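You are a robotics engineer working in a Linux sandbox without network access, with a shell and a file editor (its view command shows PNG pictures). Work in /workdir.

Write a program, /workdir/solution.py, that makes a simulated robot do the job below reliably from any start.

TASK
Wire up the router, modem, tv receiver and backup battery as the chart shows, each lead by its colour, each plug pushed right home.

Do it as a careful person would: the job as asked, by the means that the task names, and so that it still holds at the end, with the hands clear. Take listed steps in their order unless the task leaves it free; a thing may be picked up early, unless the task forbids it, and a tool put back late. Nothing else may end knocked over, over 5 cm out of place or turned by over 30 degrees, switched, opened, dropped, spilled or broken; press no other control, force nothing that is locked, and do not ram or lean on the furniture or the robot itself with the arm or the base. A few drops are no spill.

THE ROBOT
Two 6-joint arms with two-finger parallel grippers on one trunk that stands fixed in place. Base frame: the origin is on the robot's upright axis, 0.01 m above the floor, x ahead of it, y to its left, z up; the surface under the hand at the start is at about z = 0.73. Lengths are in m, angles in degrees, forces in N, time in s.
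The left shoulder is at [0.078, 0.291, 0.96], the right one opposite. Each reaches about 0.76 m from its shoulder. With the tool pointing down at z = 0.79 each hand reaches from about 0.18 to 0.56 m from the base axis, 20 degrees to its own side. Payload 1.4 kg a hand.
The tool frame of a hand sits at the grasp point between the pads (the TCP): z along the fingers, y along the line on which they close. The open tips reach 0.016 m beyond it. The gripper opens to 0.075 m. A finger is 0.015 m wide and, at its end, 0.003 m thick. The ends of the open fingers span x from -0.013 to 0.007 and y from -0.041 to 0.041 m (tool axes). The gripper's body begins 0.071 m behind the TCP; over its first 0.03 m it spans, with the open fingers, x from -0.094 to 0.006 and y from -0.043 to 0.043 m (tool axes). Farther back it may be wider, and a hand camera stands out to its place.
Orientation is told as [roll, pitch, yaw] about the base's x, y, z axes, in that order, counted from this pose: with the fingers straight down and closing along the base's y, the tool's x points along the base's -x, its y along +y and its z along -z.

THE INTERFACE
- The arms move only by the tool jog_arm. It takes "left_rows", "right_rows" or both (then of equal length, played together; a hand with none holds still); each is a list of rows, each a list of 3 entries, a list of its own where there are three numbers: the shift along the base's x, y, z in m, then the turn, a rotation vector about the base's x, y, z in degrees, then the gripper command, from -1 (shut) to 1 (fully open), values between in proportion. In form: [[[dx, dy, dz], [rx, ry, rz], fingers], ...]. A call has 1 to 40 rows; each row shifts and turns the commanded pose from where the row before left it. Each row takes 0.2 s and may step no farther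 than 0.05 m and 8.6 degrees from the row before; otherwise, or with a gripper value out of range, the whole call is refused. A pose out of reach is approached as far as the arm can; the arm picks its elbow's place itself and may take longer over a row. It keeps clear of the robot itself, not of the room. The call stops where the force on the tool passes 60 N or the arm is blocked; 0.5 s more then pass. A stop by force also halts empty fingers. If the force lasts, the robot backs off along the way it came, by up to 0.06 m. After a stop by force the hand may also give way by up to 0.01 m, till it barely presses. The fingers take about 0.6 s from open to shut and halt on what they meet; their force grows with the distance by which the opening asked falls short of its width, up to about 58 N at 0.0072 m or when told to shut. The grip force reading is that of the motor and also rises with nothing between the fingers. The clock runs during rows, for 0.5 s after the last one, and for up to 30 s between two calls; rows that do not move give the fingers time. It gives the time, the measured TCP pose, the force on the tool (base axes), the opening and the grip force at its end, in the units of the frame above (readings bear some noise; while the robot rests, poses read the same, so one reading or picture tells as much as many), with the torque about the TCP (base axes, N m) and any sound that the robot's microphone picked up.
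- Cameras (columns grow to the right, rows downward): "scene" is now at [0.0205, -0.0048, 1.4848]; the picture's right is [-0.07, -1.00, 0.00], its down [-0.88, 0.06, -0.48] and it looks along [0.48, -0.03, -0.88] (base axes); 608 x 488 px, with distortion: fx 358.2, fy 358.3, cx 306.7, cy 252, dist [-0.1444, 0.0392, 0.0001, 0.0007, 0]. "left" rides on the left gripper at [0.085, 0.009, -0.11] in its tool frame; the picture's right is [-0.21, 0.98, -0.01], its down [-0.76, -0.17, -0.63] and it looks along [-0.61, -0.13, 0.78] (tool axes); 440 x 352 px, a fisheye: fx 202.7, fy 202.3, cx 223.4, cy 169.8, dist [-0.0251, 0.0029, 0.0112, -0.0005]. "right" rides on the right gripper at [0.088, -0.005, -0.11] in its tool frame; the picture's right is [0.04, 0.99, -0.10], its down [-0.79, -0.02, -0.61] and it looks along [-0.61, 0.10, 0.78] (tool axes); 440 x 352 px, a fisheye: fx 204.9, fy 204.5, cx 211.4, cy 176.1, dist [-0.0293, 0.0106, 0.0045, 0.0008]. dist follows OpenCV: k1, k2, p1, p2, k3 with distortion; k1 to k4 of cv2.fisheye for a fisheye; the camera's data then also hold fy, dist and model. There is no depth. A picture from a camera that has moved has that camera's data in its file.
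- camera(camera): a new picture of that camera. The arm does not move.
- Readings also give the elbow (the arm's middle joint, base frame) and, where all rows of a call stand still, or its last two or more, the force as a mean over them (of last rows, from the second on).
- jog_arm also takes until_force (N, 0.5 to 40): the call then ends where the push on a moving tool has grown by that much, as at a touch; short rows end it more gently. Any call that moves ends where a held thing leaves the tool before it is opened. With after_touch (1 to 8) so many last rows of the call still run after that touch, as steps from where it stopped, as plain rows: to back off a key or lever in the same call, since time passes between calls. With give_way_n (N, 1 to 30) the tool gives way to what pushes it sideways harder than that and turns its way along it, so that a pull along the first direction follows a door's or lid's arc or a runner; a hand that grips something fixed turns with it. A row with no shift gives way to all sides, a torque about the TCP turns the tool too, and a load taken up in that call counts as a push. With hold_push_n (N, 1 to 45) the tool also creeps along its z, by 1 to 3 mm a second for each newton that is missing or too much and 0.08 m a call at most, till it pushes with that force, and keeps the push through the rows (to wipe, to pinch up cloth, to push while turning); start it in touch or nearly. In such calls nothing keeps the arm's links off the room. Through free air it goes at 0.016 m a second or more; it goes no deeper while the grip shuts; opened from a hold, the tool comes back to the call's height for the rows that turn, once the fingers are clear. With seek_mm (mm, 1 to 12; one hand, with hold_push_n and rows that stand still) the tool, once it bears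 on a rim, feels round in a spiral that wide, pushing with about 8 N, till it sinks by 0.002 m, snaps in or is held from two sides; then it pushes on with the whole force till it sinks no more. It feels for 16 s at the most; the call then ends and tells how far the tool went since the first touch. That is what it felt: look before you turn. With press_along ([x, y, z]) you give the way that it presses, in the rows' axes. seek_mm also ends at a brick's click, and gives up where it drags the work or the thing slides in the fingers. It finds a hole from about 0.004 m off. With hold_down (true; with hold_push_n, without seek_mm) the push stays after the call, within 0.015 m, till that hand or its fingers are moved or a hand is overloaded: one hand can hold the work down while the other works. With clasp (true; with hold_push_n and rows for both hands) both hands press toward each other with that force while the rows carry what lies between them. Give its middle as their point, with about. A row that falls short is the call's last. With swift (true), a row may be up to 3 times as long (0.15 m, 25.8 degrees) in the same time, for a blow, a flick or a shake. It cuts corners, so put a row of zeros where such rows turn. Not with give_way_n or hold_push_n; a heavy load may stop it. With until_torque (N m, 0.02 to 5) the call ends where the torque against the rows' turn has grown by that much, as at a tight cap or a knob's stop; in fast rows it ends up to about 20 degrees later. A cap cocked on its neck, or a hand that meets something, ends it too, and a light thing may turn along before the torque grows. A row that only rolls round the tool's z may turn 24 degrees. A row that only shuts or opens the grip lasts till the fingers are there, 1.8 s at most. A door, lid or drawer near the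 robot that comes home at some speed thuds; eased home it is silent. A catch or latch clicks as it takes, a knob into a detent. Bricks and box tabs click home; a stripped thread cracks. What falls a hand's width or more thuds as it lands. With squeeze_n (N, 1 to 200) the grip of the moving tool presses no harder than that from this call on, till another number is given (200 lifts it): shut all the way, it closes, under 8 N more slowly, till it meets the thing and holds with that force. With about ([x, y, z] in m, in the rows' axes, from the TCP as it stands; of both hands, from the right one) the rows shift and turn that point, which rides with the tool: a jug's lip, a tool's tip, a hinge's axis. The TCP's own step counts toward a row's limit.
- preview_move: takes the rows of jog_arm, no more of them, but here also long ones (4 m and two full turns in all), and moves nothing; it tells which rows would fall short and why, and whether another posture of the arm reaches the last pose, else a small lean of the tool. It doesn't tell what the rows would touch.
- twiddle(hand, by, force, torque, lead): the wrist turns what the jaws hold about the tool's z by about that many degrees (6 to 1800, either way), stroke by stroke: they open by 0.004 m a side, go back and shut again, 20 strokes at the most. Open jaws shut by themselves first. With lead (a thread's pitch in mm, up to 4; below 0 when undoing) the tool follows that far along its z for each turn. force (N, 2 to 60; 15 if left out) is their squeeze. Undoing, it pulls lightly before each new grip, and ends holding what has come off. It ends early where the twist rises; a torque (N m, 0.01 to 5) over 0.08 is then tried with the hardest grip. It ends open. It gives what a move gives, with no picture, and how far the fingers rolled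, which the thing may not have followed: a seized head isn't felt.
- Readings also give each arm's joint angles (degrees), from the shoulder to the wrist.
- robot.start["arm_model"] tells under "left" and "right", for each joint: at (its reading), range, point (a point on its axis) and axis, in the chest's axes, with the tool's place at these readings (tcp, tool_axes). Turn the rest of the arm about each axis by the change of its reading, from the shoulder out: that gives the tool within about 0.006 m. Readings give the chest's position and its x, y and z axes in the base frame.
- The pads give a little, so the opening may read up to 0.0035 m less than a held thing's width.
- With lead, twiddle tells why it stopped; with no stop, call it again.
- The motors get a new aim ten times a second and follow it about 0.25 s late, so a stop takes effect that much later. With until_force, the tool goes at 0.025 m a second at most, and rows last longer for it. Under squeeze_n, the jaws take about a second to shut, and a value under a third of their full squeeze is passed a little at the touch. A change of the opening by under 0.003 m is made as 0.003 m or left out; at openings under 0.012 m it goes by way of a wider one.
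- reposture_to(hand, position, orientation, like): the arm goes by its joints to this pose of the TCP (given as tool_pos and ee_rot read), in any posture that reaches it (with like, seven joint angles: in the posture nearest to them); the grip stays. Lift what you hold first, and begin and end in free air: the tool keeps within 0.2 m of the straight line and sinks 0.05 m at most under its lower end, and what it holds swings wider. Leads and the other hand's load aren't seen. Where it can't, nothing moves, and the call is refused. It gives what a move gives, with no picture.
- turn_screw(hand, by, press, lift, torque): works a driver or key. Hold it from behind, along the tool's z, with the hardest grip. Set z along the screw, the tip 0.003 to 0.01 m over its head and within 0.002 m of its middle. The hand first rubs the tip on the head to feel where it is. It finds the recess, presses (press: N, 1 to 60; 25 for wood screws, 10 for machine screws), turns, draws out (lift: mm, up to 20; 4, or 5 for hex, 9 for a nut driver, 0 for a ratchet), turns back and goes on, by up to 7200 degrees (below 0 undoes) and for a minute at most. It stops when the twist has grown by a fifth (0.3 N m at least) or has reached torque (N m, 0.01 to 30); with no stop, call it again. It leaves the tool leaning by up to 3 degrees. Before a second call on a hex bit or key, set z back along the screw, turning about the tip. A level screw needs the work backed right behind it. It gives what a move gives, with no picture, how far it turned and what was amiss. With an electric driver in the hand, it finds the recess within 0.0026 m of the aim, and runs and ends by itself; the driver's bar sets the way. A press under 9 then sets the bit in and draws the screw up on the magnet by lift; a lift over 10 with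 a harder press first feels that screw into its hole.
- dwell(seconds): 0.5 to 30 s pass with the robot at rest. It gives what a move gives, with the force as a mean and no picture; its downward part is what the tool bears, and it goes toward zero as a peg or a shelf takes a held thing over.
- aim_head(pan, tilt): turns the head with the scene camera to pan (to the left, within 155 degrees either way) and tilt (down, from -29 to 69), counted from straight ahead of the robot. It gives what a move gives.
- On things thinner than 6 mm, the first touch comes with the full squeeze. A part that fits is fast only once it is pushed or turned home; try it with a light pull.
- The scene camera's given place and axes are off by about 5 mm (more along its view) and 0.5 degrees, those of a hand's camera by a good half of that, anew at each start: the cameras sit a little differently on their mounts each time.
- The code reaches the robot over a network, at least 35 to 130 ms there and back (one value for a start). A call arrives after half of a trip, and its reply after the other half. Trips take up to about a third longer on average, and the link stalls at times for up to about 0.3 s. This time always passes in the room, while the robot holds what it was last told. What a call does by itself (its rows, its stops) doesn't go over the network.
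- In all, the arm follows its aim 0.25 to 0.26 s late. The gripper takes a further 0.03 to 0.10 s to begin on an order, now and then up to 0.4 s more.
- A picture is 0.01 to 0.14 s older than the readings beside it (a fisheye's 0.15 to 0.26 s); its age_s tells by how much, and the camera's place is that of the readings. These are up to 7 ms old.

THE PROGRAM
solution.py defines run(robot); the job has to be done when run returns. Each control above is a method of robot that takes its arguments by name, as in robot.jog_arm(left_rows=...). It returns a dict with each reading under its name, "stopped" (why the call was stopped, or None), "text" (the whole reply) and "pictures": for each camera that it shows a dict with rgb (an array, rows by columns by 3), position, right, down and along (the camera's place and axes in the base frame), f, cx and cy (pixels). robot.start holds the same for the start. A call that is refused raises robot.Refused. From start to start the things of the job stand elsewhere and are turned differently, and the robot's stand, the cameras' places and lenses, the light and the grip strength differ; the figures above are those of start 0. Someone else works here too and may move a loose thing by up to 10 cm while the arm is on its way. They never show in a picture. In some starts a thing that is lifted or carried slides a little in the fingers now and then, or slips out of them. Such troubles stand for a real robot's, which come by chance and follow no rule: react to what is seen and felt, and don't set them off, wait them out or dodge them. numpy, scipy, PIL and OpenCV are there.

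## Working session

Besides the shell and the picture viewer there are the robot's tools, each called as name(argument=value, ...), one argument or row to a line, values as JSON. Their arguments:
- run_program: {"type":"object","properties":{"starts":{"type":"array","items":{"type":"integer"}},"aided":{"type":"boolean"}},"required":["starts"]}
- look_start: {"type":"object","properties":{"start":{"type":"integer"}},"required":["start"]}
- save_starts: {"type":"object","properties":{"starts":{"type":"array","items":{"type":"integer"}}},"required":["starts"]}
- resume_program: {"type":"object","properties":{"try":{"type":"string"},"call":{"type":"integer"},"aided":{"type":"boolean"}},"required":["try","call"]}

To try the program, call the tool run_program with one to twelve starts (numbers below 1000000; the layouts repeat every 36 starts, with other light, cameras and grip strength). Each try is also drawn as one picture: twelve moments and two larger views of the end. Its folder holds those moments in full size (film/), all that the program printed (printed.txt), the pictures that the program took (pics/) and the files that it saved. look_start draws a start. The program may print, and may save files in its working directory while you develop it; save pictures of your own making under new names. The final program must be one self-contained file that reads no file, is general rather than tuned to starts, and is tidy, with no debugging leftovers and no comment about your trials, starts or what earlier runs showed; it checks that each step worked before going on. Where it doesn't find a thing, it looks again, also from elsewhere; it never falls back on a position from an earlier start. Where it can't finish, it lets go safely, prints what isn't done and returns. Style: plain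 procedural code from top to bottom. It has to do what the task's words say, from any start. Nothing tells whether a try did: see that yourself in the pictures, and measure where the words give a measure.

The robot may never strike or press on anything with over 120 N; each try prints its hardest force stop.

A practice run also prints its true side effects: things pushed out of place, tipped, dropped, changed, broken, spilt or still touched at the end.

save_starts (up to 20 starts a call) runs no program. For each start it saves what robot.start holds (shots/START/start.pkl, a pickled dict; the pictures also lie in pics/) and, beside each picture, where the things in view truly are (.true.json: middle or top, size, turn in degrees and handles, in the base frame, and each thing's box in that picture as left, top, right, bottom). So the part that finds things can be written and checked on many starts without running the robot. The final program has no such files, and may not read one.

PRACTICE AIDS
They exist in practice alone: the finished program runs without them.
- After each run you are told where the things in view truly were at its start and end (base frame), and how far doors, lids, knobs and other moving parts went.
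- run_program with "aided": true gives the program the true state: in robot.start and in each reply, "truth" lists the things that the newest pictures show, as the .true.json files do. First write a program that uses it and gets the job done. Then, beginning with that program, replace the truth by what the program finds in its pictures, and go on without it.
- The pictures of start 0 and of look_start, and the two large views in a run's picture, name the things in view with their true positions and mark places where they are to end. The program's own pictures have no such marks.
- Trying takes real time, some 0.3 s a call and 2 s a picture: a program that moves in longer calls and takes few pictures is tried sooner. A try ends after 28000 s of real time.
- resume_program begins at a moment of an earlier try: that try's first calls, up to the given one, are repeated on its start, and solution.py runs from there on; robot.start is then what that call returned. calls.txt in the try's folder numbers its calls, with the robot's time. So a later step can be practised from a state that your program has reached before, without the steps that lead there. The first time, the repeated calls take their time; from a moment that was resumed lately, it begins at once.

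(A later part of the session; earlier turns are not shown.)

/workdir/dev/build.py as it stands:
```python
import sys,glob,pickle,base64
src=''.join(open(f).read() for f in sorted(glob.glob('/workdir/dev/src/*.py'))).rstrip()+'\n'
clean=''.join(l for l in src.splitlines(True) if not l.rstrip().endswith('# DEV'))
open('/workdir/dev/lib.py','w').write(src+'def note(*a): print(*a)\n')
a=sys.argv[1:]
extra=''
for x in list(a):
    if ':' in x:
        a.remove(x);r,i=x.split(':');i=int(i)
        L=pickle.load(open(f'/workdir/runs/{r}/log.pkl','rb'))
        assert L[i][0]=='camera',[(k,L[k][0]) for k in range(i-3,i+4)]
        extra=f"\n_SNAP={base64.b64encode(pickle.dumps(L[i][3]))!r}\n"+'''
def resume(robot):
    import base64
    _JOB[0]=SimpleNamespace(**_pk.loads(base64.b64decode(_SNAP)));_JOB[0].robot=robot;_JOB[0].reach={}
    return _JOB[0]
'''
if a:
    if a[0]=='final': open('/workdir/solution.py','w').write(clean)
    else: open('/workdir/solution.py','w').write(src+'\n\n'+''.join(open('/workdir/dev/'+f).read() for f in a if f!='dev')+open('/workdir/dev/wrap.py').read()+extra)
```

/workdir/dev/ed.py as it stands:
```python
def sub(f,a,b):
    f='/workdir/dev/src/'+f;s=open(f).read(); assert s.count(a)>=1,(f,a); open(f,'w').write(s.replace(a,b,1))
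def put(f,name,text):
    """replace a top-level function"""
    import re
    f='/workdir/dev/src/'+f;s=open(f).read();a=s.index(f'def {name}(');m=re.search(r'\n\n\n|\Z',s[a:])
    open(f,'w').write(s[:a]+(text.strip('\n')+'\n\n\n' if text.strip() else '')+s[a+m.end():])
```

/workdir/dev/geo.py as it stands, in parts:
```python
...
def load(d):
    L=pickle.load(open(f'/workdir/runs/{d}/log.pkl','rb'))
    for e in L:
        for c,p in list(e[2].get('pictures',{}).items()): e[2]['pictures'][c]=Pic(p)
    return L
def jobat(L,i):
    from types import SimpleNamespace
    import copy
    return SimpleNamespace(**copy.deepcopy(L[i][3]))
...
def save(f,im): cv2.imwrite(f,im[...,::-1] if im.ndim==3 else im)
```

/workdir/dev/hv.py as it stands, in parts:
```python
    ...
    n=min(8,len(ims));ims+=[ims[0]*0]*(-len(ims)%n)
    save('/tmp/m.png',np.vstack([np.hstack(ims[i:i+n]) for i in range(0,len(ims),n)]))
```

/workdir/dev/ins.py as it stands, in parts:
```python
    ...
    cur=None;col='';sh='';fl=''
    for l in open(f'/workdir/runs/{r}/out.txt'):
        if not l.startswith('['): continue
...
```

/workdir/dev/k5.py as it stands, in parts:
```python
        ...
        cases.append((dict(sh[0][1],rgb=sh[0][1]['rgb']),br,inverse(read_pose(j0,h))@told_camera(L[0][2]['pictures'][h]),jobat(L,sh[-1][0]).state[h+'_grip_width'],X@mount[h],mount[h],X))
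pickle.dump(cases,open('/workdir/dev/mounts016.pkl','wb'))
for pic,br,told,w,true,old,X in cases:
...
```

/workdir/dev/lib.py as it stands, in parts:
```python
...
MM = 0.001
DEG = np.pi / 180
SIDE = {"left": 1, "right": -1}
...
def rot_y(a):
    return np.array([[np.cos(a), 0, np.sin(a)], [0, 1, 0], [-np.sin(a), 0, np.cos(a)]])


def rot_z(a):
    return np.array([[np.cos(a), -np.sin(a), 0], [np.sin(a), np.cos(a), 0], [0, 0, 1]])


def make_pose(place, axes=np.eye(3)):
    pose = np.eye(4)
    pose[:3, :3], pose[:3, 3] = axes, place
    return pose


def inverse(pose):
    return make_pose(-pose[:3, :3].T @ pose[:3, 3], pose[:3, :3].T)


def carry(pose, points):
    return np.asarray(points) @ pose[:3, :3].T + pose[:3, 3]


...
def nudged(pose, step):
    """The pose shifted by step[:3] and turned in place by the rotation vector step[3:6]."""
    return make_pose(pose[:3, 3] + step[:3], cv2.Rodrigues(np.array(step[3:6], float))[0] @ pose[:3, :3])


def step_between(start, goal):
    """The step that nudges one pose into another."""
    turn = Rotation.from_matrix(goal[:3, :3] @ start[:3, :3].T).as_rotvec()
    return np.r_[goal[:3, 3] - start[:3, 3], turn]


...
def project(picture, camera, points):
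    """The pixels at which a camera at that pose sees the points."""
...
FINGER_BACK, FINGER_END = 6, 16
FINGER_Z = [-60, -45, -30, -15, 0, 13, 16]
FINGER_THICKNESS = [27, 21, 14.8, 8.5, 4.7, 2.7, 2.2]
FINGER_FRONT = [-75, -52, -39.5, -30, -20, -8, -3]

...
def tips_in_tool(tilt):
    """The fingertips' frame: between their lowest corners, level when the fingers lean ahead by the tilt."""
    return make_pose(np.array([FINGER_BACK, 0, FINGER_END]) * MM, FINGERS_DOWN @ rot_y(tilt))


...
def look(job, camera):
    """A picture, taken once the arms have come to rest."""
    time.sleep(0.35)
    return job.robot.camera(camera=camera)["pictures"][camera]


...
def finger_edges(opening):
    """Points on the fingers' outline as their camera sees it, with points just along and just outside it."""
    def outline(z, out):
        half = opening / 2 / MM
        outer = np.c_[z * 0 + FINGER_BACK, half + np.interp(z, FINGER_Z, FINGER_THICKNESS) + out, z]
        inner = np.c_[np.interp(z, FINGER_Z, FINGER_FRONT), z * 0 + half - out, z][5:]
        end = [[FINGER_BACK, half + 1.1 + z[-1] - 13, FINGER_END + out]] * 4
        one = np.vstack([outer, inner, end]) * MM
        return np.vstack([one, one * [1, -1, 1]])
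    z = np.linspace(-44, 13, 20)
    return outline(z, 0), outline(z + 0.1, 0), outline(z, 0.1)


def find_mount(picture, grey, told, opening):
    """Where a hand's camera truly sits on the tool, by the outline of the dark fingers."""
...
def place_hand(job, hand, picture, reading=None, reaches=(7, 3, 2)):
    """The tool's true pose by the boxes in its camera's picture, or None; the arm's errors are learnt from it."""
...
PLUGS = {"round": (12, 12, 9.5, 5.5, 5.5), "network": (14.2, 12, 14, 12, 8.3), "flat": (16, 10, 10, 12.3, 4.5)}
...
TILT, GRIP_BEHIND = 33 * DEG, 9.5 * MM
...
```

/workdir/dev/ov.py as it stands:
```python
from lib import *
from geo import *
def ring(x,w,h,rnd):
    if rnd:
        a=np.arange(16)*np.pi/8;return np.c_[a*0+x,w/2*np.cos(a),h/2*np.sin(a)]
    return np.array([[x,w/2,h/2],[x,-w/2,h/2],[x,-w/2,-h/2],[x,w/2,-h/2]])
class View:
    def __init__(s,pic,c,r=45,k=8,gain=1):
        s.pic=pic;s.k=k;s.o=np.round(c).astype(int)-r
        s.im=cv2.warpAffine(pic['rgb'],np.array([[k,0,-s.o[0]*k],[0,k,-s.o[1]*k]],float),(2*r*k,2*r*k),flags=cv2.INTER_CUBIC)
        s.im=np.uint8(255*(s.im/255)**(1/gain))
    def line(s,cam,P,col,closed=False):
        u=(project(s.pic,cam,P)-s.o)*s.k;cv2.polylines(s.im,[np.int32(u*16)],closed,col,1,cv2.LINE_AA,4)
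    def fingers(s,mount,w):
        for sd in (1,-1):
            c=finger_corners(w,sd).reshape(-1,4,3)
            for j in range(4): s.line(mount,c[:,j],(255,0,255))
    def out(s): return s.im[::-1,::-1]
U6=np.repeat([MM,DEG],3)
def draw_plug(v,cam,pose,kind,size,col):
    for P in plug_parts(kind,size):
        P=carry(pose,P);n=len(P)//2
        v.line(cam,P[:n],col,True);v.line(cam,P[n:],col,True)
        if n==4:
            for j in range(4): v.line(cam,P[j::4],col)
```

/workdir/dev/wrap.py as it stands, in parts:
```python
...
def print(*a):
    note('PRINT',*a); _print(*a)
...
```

```bash
cd /workdir/dev; export OMP_NUM_THREADS=1 OPENBLAS_NUM_THREADS=1; python3 - <<'E'
from ed import *
f='30_arm.py'
sub(f,'[-60, -45, -30, -15, 0, 13, 16]','[-63, -47.3, -32, -16.2, -0.6, 12.8, 16]')
sub(f,'[27, 21, 14.8, 8.5, 4.7, 2.7, 2.2]','[29.1, 22.9, 16.4, 9.9, 6, 3.9, 3.4]')
sub(f,'[-75, -52, -39.5, -30, -20, -8, -3]','[-79, -55.5, -42.7, -33, -22.6, -10.2, -5]')
sub(f,'outer = np.c_[z * 0 + FINGER_BACK,','outer = np.c_[z * 0 + FINGER_BACK - 1.5,')
sub(f,'z * 0 + half - out, z]','z * 0 + half + 1.1 - out, z]')
sub(f,'[[FINGER_BACK, half + 1.1 + z[-1] - 13,','[[FINGER_BACK - 1.7, half + 2.25 + z[-1] - 13,')
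sub(f,'np.linspace(-44, 13, 20)','np.linspace(-46, 13, 20)')
E
python3 build.py; cat > h1.py <<'E'
# in-hand dataset: true plug pose in the tool frame at each 'sight' picture
from lib import *
from geo import *
import sys,re,os
np.set_printoptions(precision=1)
U6=np.repeat([MM,DEG],3);out=[]
for r in sys.argv[1:]:
    L=load(r);lines=[l for l in open(f'/workdir/runs/{r}/out.txt') if l[0]=='['];idx=lambda l:int(l[1:].split()[0])
    J=jobat(L,[i for i,e in enumerate(L) if e[0]=='camera'][-1])
    if r.startswith('016'):
        cs=pickle.load(open('mounts016.pkl','rb'))[2*(r[-1]=='4'):]
        for h,c in zip(SIDE,cs): J.mount[h]=find_mount(*c[:4]);print('mount',step_between(c[4],J.mount[h])/U6)
    def tr(l): m=re.search(r'T(\[.*\]) (\S+) (\S+)',l);return np.array(eval(m[1])),float(m[2]),float(m[3])
    A,Bb=[],[]
    for a,l in zip(lines,lines[1:]):
        if ' IN ' in l: A.append(tr(a)[0]);Bb.append([s for s in J.sockets if ' IN '+s.name in l][0].place-[13*J.size*MM+.0005,0,0])
    A,Bb=np.array(A),np.array(Bb);f=least_squares(lambda x:((A-x[:3])@rot_z(x[3])-Bb).ravel()/MM,[.5,0,.73,0]);W=inverse(make_pose(f.x[:3],rot_z(f.x[3])));print(r,'seat res',f.fun.reshape(-1,3).T.tolist() and f.fun.reshape(-1,3).T)
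    for l in lines:
        if ' NEXT ' in l: col=l.split()[3]
        if ' shut: ' in l: w=float(l.split()[4])
        if ' sight ' in l:
            i=idx(l);job=jobat(L,i);job.mount=J.mount;job.size=J.size;h,pic=next(iter(L[i][2]['pictures'].items()));pic=dict(pic,rgb=pic['rgb'])
            T=place_hand(job,h,pic,reaches=(14,7,3,2));c,yaw,tilt=tr(l)
            if T is None: continue
            held=inverse(T)@W@make_pose(c,rot_z((yaw+90)*DEG)@rot_y((90-tilt)*DEG))
            kind=min(PLUGS,key=lambda k:abs(PLUGS[k][0]-w));st=step_between(np.eye(4),inverse(tips_in_tool(TILT))@held)
            job.state={k:v for k,v in job.state.items() if 'width' in k}
            out.append(dict(r=r,i=i,h=h,pic=pic,job=job,colour=col,kind=kind,true=st,T=T));print(i,col,kind,st/U6)
pickle.dump(out,open('held_'+sys.argv[1][:3]+'.pkl','wb'))
E
python3 h1.py 016_start0 016_start4; cat > h2.py <<'E'
from ov import *
import sys
H=pickle.load(open(sys.argv[1],'rb'));ims=[]
for d in [d for d in H if str(d['i']) in sys.argv[2:]]:
    cam=d['job'].mount[d['h']];P=tips_in_tool(TILT)@nudged(np.eye(4),d['true']*[1,0,1,0,1,0])
    v=View(d['pic'],project(d['pic'],cam,carry(tips_in_tool(TILT),[.008,0,.006])),r=28,k=5,gain=1.4);a=v.out().copy()
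    draw_plug(v,cam,P,d['kind'],d['job'].size,(255,0,255));cv2.putText(a,str(d['i']),(3,14),0,.5,(255,0,255));ims.append(np.vstack([a[:,25:-25],v.out()[:,25:-25]]))
save('/tmp/m.png',np.hstack(ims))
E
python3 h2.py held_016.pkl 94 168 314 464 732 119 414 519
```

```text
mount [-0.8 -0.5 -0.5 -0.1  0.4 -0. ]
mount [-0.3 -0.8 -0.4 -0.1  0.2  0. ]
016_start0 seat res [[-0.9 -0.6 -0.2 -0.9  0.8  1.4  0.5]
 [ 0.1  0.4 -0.1 -0.3 -0.3  0.1  0.2]
 [-0.4  0.6 -0.4  0.6 -0.4  0.6 -0.4]]
69 green round [-0.4  0.6  6.6  0.5 -0.8 -0.2]
94 green round [-6.4  0.5  6.4 -0.2 -1.7  0.4]
111 green round [-6.3  0.5  6.4 -0.3 -1.8  0. ]
146 green round [ 0.9  0.6  6.6  0.3 -1.4  0.6]
168 black round [ 5.9  0.1  7.2 -0.5 -0.5  0.3]
198 black round [ 3.2 -0.3 10.1 -0.7 12.3 -2.1]
215 black round [ 2.8 -0.5  9.7  1.6  8.9 -2.6]
314 yellow network [-0.5  0.2  8.7 -0.1  4.9  1.2]
351 yellow network [ 2.1 -0.2  5.6 -0.4 -3.2 -0.1]
464 blue network [ 3.9  0.4  5.6  0.6 -1.3 -0.2]
610 blue network [-4.1  0.6  9.1 -1.6 15.9  0.1]
619 blue network [-4.2  0.8  9.7 -0.9 16.6  0.4]
732 blue network [-5.   0.9 12.1 -0.9 19.  -1.6]
749 blue network [-5.4  0.9 11.3 -0.5 18.6 -0.6]
837 blue network [ 3.2  1.3 10.  -1.2 14.9 -0.3]
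854 blue network [ 3.2  0.6 10.1 -0.5 13.5  0.6]
910 blue network [-5.8  0.8 11.2 -2.2 15.8  0.3]
919 blue network [-6.   1.1 10.2 -0.7 15.6  0.3]
956 blue network [-5.8  0.5 10.4 -2.2 18.   0.6]
965 blue network [-5.5  0.5  9.7 -0.6 17.5  0.3]
mount [ 0.1 -0.6 -0.4 -0.2  0.2 -0. ]
mount [-0.8 -0.4 -0.4 -0.   0.3  0. ]
016_start4 seat res [[ 0.1 -1.   1.  -0.3 -1.   0.  -0.3  1.4]
 [ 0.1 -0.1 -0.2  0.2 -0.2  0.5  0.2 -0.5]
 [-0.4  1.6 -0.4 -0.4  0.6 -0.4 -0.4 -0.4]]
50 blue network [ 3.6  0.5  6.1  0.8  1.7 -0.4]
67 blue network [ 4.2  0.7  6.3 -0.7  2.9  0.1]
119 black round [ 6.   0.2  5.9 -0.4 -0.8 -0. ]
155 black round [ 4.9 -0.1  7.6 -1.   3.7 -0.3]
227 blue network [ 7.1  0.5  6.5  0.3 -1.7  0.1]
341 green round [ 5.3 -0.4  5.8  0.6  0.3  0.6]
414 red flat [ 6.9  0.1  6.6 -0.1  1.2 -0.3]
494 green round [ 2.5 -0.3  6.1  0.4  2.5 -0.1]
519 red round [ 2.3 -0.2  6.8  0.9 -1.8  0.4]
637 yellow network [ 8.4 -0.6  6.2  0.3 -1.1  0.6]
```

View /tmp/m.png

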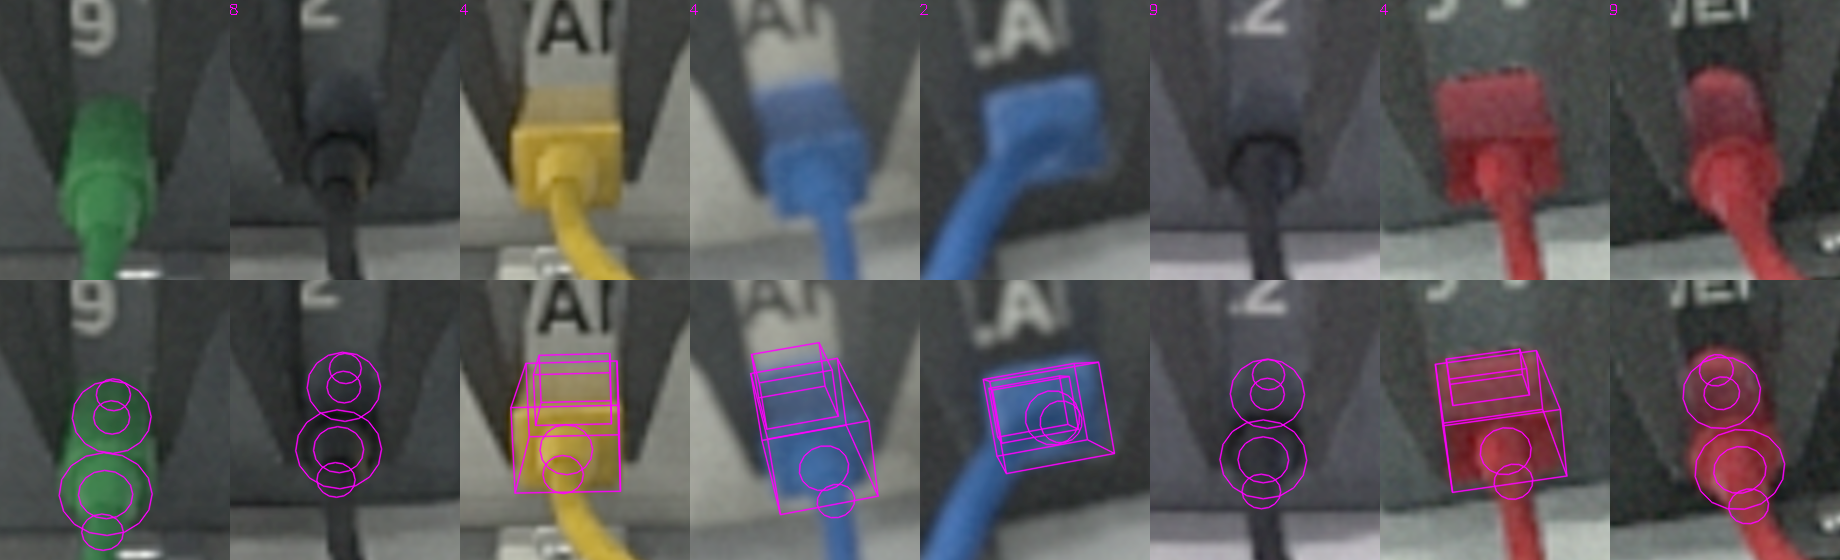

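```bash
cd /workdir/dev; wc -l src/*.py; cat src/10_head.py src/20_row.py
```

```text
  128 src/10_head.py
  175 src/20_row.py
  361 src/30_arm.py
  196 src/40_plugs.py
   47 src/45_chart.py
  238 src/50_handling.py
  119 src/60_insert.py
   91 src/70_main.py
 1355 total
"""Wires up the router corner: five leads, ten plugs, four boxes that stand screwed down in a row.

Places are told in the row's frame: its origin lies on the table below the middle of the boxes'
fronts, x points into the boxes, y to the left and z up. Poses are 4 x 4 matrices.
"""
import time
from itertools import product
from types import SimpleNamespace

import cv2
import numpy as np
from PIL import Image, ImageDraw, ImageFont
from scipy.optimize import least_squares
from scipy.spatial.transform import Rotation

MM = 0.001
DEG = np.pi / 180
SIDE = {"left": 1, "right": -1}


# ---------------------------------------------------------------- geometry

def rot_x(a):
    return np.array([[1, 0, 0], [0, np.cos(a), -np.sin(a)], [0, np.sin(a), np.cos(a)]])


def rot_y(a):
    return np.array([[np.cos(a), 0, np.sin(a)], [0, 1, 0], [-np.sin(a), 0, np.cos(a)]])


def rot_z(a):
    return np.array([[np.cos(a), -np.sin(a), 0], [np.sin(a), np.cos(a), 0], [0, 0, 1]])


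def make_pose(place, axes=np.eye(3)):
    pose = np.eye(4)
    pose[:3, :3], pose[:3, 3] = axes, place
    return pose


def inverse(pose):
    return make_pose(-pose[:3, :3].T @ pose[:3, 3], pose[:3, :3].T)


def carry(pose, points):
    return np.asarray(points) @ pose[:3, :3].T + pose[:3, 3]


def shifted(pose, shift):
    return make_pose(pose[:3, 3] + shift, pose[:3, :3])


def nudged(pose, step):
    """The pose shifted by step[:3] and turned in place by the rotation vector step[3:6]."""
    return make_pose(pose[:3, 3] + step[:3], cv2.Rodrigues(np.array(step[3:6], float))[0] @ pose[:3, :3])


def step_between(start, goal):
    """The step that nudges one pose into another."""
    turn = Rotation.from_matrix(goal[:3, :3] @ start[:3, :3].T).as_rotvec()
    return np.r_[goal[:3, 3] - start[:3, 3], turn]


def unit(vectors):
    return vectors / (np.linalg.norm(vectors, axis=-1, keepdims=True) + 1e-12)


def wrapped(angle):
    return (angle + np.pi) % (2 * np.pi) - np.pi


# ---------------------------------------------------------------- cameras

def project(picture, camera, points):
    """The pixels at which a camera at that pose sees the points."""
    x, y, z = np.moveaxis((np.asarray(points) - camera[:3, 3]) @ camera[:3, :3], -1, 0)
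    k = picture["dist"]
    if picture["model"] == "fisheye":
        radius = np.hypot(x, y) + 1e-12
        angle = np.minimum(np.arctan2(radius, z), 1.5)
        gain = angle * np.polyval([k[3], k[2], k[1], k[0], 1], angle ** 2) / radius
        u, v = x * gain, y * gain
    else:
        x, y = x / z, y / z
        r2 = x * x + y * y
        gain = np.polyval([k[4], k[1], k[0], 1], r2)
        u = x * gain + 2 * k[2] * x * y + k[3] * (r2 + 2 * x * x)
        v = y * gain + 2 * k[3] * x * y + k[2] * (r2 + 2 * y * y)
    return np.stack([picture["f"] * u + picture["cx"], picture["fy"] * v + picture["cy"]], -1)


def rays_of(picture, pixels):
    """Unit rays, in the camera's axes, through the pixels."""
    flat = (np.asarray(pixels, float) - [picture["cx"], picture["cy"]]) / [picture["f"], picture["fy"]]
    k = np.array(picture["dist"], float)
    if picture["model"] == "fisheye":
        radius = angle = np.linalg.norm(flat, axis=-1, keepdims=True) + 1e-12
        for _ in range(8):
            angle = radius / np.polyval([k[3], k[2], k[1], k[0], 1], angle ** 2)
        return np.concatenate([flat / radius * np.sin(angle), np.cos(angle)], -1)
    flat = cv2.undistortPointsIter(flat.reshape(-1, 1, 2), np.eye(3), k, None, None, (3, 20, 1e-9)).reshape(flat.shape)
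    return unit(np.concatenate([flat, np.ones_like(flat[..., :1])], -1))


def told_camera(picture):
    """The camera's pose in the base frame as the picture's data tell it."""
    axes = np.column_stack([picture["right"], picture["down"], picture["along"]])
    return make_pose(picture["position"], Rotation.from_matrix(axes).as_matrix())


def grey_of(picture):
    return picture["rgb"].astype(np.float32) @ np.float32([0.3, 0.59, 0.11])


def sample(image, pixels):
    """The image's values at a two-dimensional array of pixels."""
    pixels = np.float32(pixels)
    return cv2.remap(image, pixels[..., 0], pixels[..., 1], cv2.INTER_LINEAR, borderMode=cv2.BORDER_REPLICATE)


def paint_hull(mask, pixels, value=1):
    cv2.fillConvexPoly(mask, cv2.convexHull(np.int32(np.round(np.clip(pixels, -4000, 4000) * 16))), value, shift=4)


def corners(xs, ys, zs):
    return np.array([[x, y, z] for x in xs for y in ys for z in zs], float)


# ---------------------------------------------------------------- the row of boxes

# The boxes keep their middles whatever their size. Millimetres at size 1:
# name, middle y, width, depth, height, shade, the name's (y, depth, width, height) on the lid,
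# the same for the vents, and the sockets from left to right as (label, kind, y).
BOXES = [
    ("TV RECEIVER", 235, 110, 100, 57.8, 35, (0.5, 25.6, 86.6, 9.5), None,
     [("POWER", "round", 26.15), ("LAN", "network", -26.4)]),
    ("ROUTER", 85, 150, 100, 58, 190, (-0.1, 25.3, 113.4, 20.2), (2.35, 69.7, 104.8, 37),
     [("LAN", "network", 50.6), ("WAN", "network", 0), ("POWER", "round", -50.45)]),
    ("BACKUP BATTERY", -85, 150, 100, 62.1, 70, (-0.65, 25.45, 117, 9.7), (2.35, 69.7, 104.8, 37),
     [("5 V", "flat", 50.6), ("9 V", "round", 0.1), ("12 V", "round", -50.4)]),
    ("MODEM", -235, 110, 90, 58.1, 160, (0.6, 23.15, 84.4, 16.4), (1.8, 62.6, 76.9, 33.1),
     [("POWER", "round", 26.5), ("LAN", "network", -26)]),
]
LABELS = {"POWER": (0.1, 39.8, 8), "LAN": (0, 30.6, 10.7), "WAN": (0.8, 36, 11),
          "5 V": (0.25, 23.5, 11), "9 V": (0, 23.1, 11), "12 V": (-0.2, 31.8, 11)}
MOUTHS = {"round": (6.2, 6.2), "network": (13, 9.3), "flat": (13.3, 5.4)}
SOCKET_Z, LABEL_Z = 28, 46.8
DOTS_PER_MM = 4


def draw_mark(what, width, height, shade, margin):
    """A drawing of a socket, the vents or a word, with a margin of the box's shade round it."""
    shape = round((height + 2 * margin) * DOTS_PER_MM), round((width + 2 * margin) * DOTS_PER_MM)
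    y, x = (np.indices(shape) - (np.reshape(shape, (2, 1, 1)) - 1) / 2) / DOTS_PER_MM
    outside = np.hypot(x, y) - width / 2 if what == "round" else np.maximum(abs(x) - width / 2, abs(y) - height / 2)
    drawing = np.full(shape, shade, np.float32)
    if what in MOUTHS:
        drawing[outside < 0.5] = 130
        drawing[outside < 0] = 25
    elif what == "vents":
        pitch = width * 0.12
        drawing[(outside < 0) & (abs(x - np.round(x / pitch) * pitch) < width / 52)] = 25
    else:
        word = Image.new("L", (1300, 200))
        ImageDraw.Draw(word).text((20, 20), what, font=ImageFont.load_default(120), fill=255, stroke_width=3)
        ink = np.pad(np.float32(word.crop(word.getbbox())) / 255, 1)
        ink = sample(ink, np.dstack([(x / width + 0.5) * (ink.shape[1] - 2), (y / height + 0.5) * (ink.shape[0] - 2)]) + 0.5)
        drawing += ink * ((200 if shade < 100 else 25) - shade)
    return cv2.GaussianBlur(drawing, (0, 0), 0.3 * DOTS_PER_MM)


def on_box(box, offset, size):
    """The place of a point given in mm from the foot of the middle of a box's front."""
    middle = np.array([box[3] / 2, 0, 0])
    return ([0, box[1], 0] + middle + (offset - middle) * size) * MM


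def list_marks():
    """All that is printed on the boxes or cut into them, as flat marks that a camera can be placed by."""
    marks = []
    for box in BOXES:
        name, _, _, _, height, shade, title, vents, sockets = box
        front = dict(box=box, down=np.array([0, 0, -1.0]), out=np.array([-1.0, 0, 0]))
        lid = dict(box=box, down=np.array([-1.0, 0, 0]), out=np.array([0, 0, 1.0]))
        for label, kind, y in sockets:
            shift, *extent = LABELS[label]
            marks.append(SimpleNamespace(offset=[0, y, SOCKET_Z], drawing=draw_mark(kind, *MOUTHS[kind], shade, 4), **front))
            marks.append(SimpleNamespace(offset=[0.75, y + shift, LABEL_Z], drawing=draw_mark(label, *extent, shade, 4), **front))
        for what, spot, z in ((name, title, height), ("vents", vents, height - 0.8)):
            if spot:
                marks.append(SimpleNamespace(offset=[spot[1], spot[0], z], drawing=draw_mark(what, *spot[2:], shade, 8), **lid))
    return marks


MARKS = list_marks()


def box_corners(box, size, margin=0.0):
    """The corners of a box, grown by a margin in mm."""
    _, _, width, depth, height = box[:5]
    return on_box(box, corners((-margin, depth + margin), (-width / 2 - margin, width / 2 + margin), (0, height + margin)), size)


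def peak_of(scores):
    """Where a map of scores peaks, to a fraction of a pixel, and how high."""
    j, i = np.add(np.unravel_index(scores[1:-1, 1:-1].argmax(), np.subtract(scores.shape, 2)), 1)
    s = scores[j - 1:j + 2, i - 1:i + 2]
    twist = (s[2, 2] + s[0, 0] - s[2, 0] - s[0, 2]) / 4
    bend = np.array([[s[1, 2] + s[1, 0] - 2 * s[1, 1], twist], [twist, s[2, 1] + s[0, 1] - 2 * s[1, 1]]])
    if np.linalg.det(bend) <= 1e-9:
        return np.array([i, j]), 0.0
    return [i, j] - np.clip(np.linalg.solve(bend, [s[1, 2] - s[1, 0], s[2, 1] - s[0, 1]]) / 2, -1, 1), s[1, 1]


def match_mark(picture, grey, camera, mark, size, reach, free=None):
    """The pixel, within reach of where it is expected, at which a mark shows, and how well it matches."""
    middle, right = on_box(mark.box, mark.offset, size), np.array([0, -1.0, 0])
    view = camera[:3, 3] - middle
    if unit(view) @ mark.out < 0.2 or -unit(view) @ camera[:3, 2] < 0.45:
        return None, 0.0
    dot = size * MM / DOTS_PER_MM
    half = (np.array(mark.drawing.shape[::-1]) - 1) / 2
    frame = project(picture, camera, middle + corners((-1, 0, 1), (-1, 0, 1), [0])[:, :2] * half * dot @ [right, mark.down])
    x0, y0 = np.maximum(np.floor(frame.min(0)), 0).astype(int)
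    x1, y1 = np.minimum(np.ceil(frame.max(0)) + 1, grey.shape[::-1]).astype(int)
    if x1 - x0 < 4 or y1 - y0 < 4:
        return None, 0.0
    rays = rays_of(picture, np.dstack(np.meshgrid(range(x0, x1), range(y0, y1)))) @ camera[:3, :3].T
    dots = (view - rays * (view @ mark.out / (rays @ mark.out))[..., None]) @ np.transpose([right, mark.down]) / dot
    inside = (abs(dots) < half).all(-1)
    usable = inside if free is None else inside & free[y0:y1, x0:x1]
    if usable.sum() < max(25, 0.5 * inside.sum()):
        return None, 0.0
    expected = sample(mark.drawing, cv2.resize(dots + half, None, fx=3, fy=3))
    expected = cv2.GaussianBlur(cv2.resize(expected, (x1 - x0, y1 - y0), interpolation=cv2.INTER_AREA), (0, 0), 0.8)
    window = np.pad(grey, reach, mode="edge")[y0:y1 + 2 * reach, x0:x1 + 2 * reach]
    scores = cv2.matchTemplate(window, expected, cv2.TM_CCOEFF_NORMED, mask=np.uint8(usable))
    shift, score = peak_of(np.where(abs(scores) <= 1, scores, 0))
    return frame[4] + shift - reach, score


def agreeing_turn(picture, camera, places, pixels):
    """The turn of the camera that most of some roughly matched marks agree on, and which these are."""
    wanted, seen = unit(places - camera[:3, 3]), rays_of(picture, pixels) @ camera[:3, :3].T
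    turns = [Rotation.align_vectors(wanted[[i, j]], seen[[i, j]])[0] for i in range(len(places)) for j in range(i)
             if seen[i] @ seen[j] < 0.9999]
    turns = [Rotation.identity()] + [turn for turn in turns if turn.magnitude() < 0.22]
    misses = np.array([np.linalg.norm(turn.apply(seen) - wanted, axis=1) for turn in turns])
    best = np.exp(-(misses / 0.025) ** 2).sum(1).argmax()
    return turns[best].as_rotvec(), misses[best] < 0.04


def place_camera(picture, guess, size, reaches, free=None, slack=0.03, size_slack=1e-6):
    """Finds a camera's pose in the row's frame, and the boxes' size, by the marks that it sees."""
    grey, camera, first_size = grey_of(picture), guess, size
    for reach in reaches:
        found = [(mark, *match_mark(picture, grey, camera, mark, size, reach, free)) for mark in MARKS]
        found = [match for match in found if match[2] > (0.55 if reach > 3 else 0.68)]
        if len(found) < 4:
            return None
        origins = np.array([on_box(mark.box, mark.offset, 0) for mark, _, _ in found])
        spans = np.array([on_box(mark.box, mark.offset, 1) for mark, _, _ in found]) - origins
        pixels = np.array([pixel for _, pixel, _ in found])
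        if reach > 10:
            turn, agree = agreeing_turn(picture, camera, origins + size * spans, pixels)
            camera, origins, spans, pixels = nudged(camera, np.r_[0, 0, 0, turn]), origins[agree], spans[agree], pixels[agree]

        def misfit(x):
            seen = project(picture, nudged(guess, x), origins + (first_size + x[6]) * spans)
            return np.r_[(seen - pixels).ravel(), 0.15 * x / np.repeat([slack, 4 * slack, size_slack], [3, 3, 1])]

        fit = least_squares(misfit, np.r_[step_between(guess, camera), size - first_size],
                            loss="cauchy", f_scale=min(2, 0.2 * reach), x_scale=[0.01] * 6 + [size_slack])
        camera, size = nudged(guess, fit.x), first_size + fit.x[6]
    good = np.linalg.norm(fit.fun[:-7].reshape(-1, 2), axis=1) < 0.6
    if good.sum() < max(5, 0.5 * len(good)):
        return None
    return SimpleNamespace(camera=camera, size=size, marks=good.sum(), score=sum(m[2] for m, ok in zip(found, good) if ok),
                           spread=0.15 ** 2 * np.linalg.inv(fit.jac.T @ fit.jac))


def find_row(picture):
    """The row's pose in the base frame, the head camera's pose in the row's frame, and the boxes' size."""
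    told, grey, cell = told_camera(picture), cv2.GaussianBlur(grey_of(picture), (0, 0), 1), 4 * MM
    pattern = np.full((36, 160), 120, np.float32)
    for box in BOXES:
        paint_hull(pattern, (box_corners(box, 0.98)[:, 1::-1] + [0.32, 0.02]) / cell, 1.15 * box[5])
    grid = corners(np.arange(0.25, 0.9, cell), np.arange(-0.7, 0.7, cell), [0.8])
    grid = grid.reshape(-1, len(np.arange(-0.7, 0.7, cell)), 3)
    options = []
    for yaw in np.arange(-30, 31, 2) * DEG:
        top_view = sample(grey, project(picture, told, grid @ rot_z(yaw).T))
        _, score, _, (i, j) = cv2.minMaxLoc(cv2.matchTemplate(top_view, pattern, cv2.TM_CCOEFF_NORMED))
        options.append((score, make_pose(rot_z(yaw) @ (grid[j, i] + [0.02, 0.32, -0.058]), rot_z(yaw))))
    guess = inverse(max(options, key=lambda option: option[0])[1]) @ told
    fits = [place_camera(picture, guess, size, (6, 3, 2), slack=0.01, size_slack=0.03) for size in (0.92, 0.96, 1.0, 1.04, 1.08)]
    fit = max(filter(None, fits), key=lambda fit: fit.score, default=None)
    if fit is None:
        return None
    row = told @ inverse(fit.camera)
    return make_pose(row[:3, 3], rot_z(np.arctan2(-row[0, 1], row[1, 1]))), fit.camera, fit.size
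```

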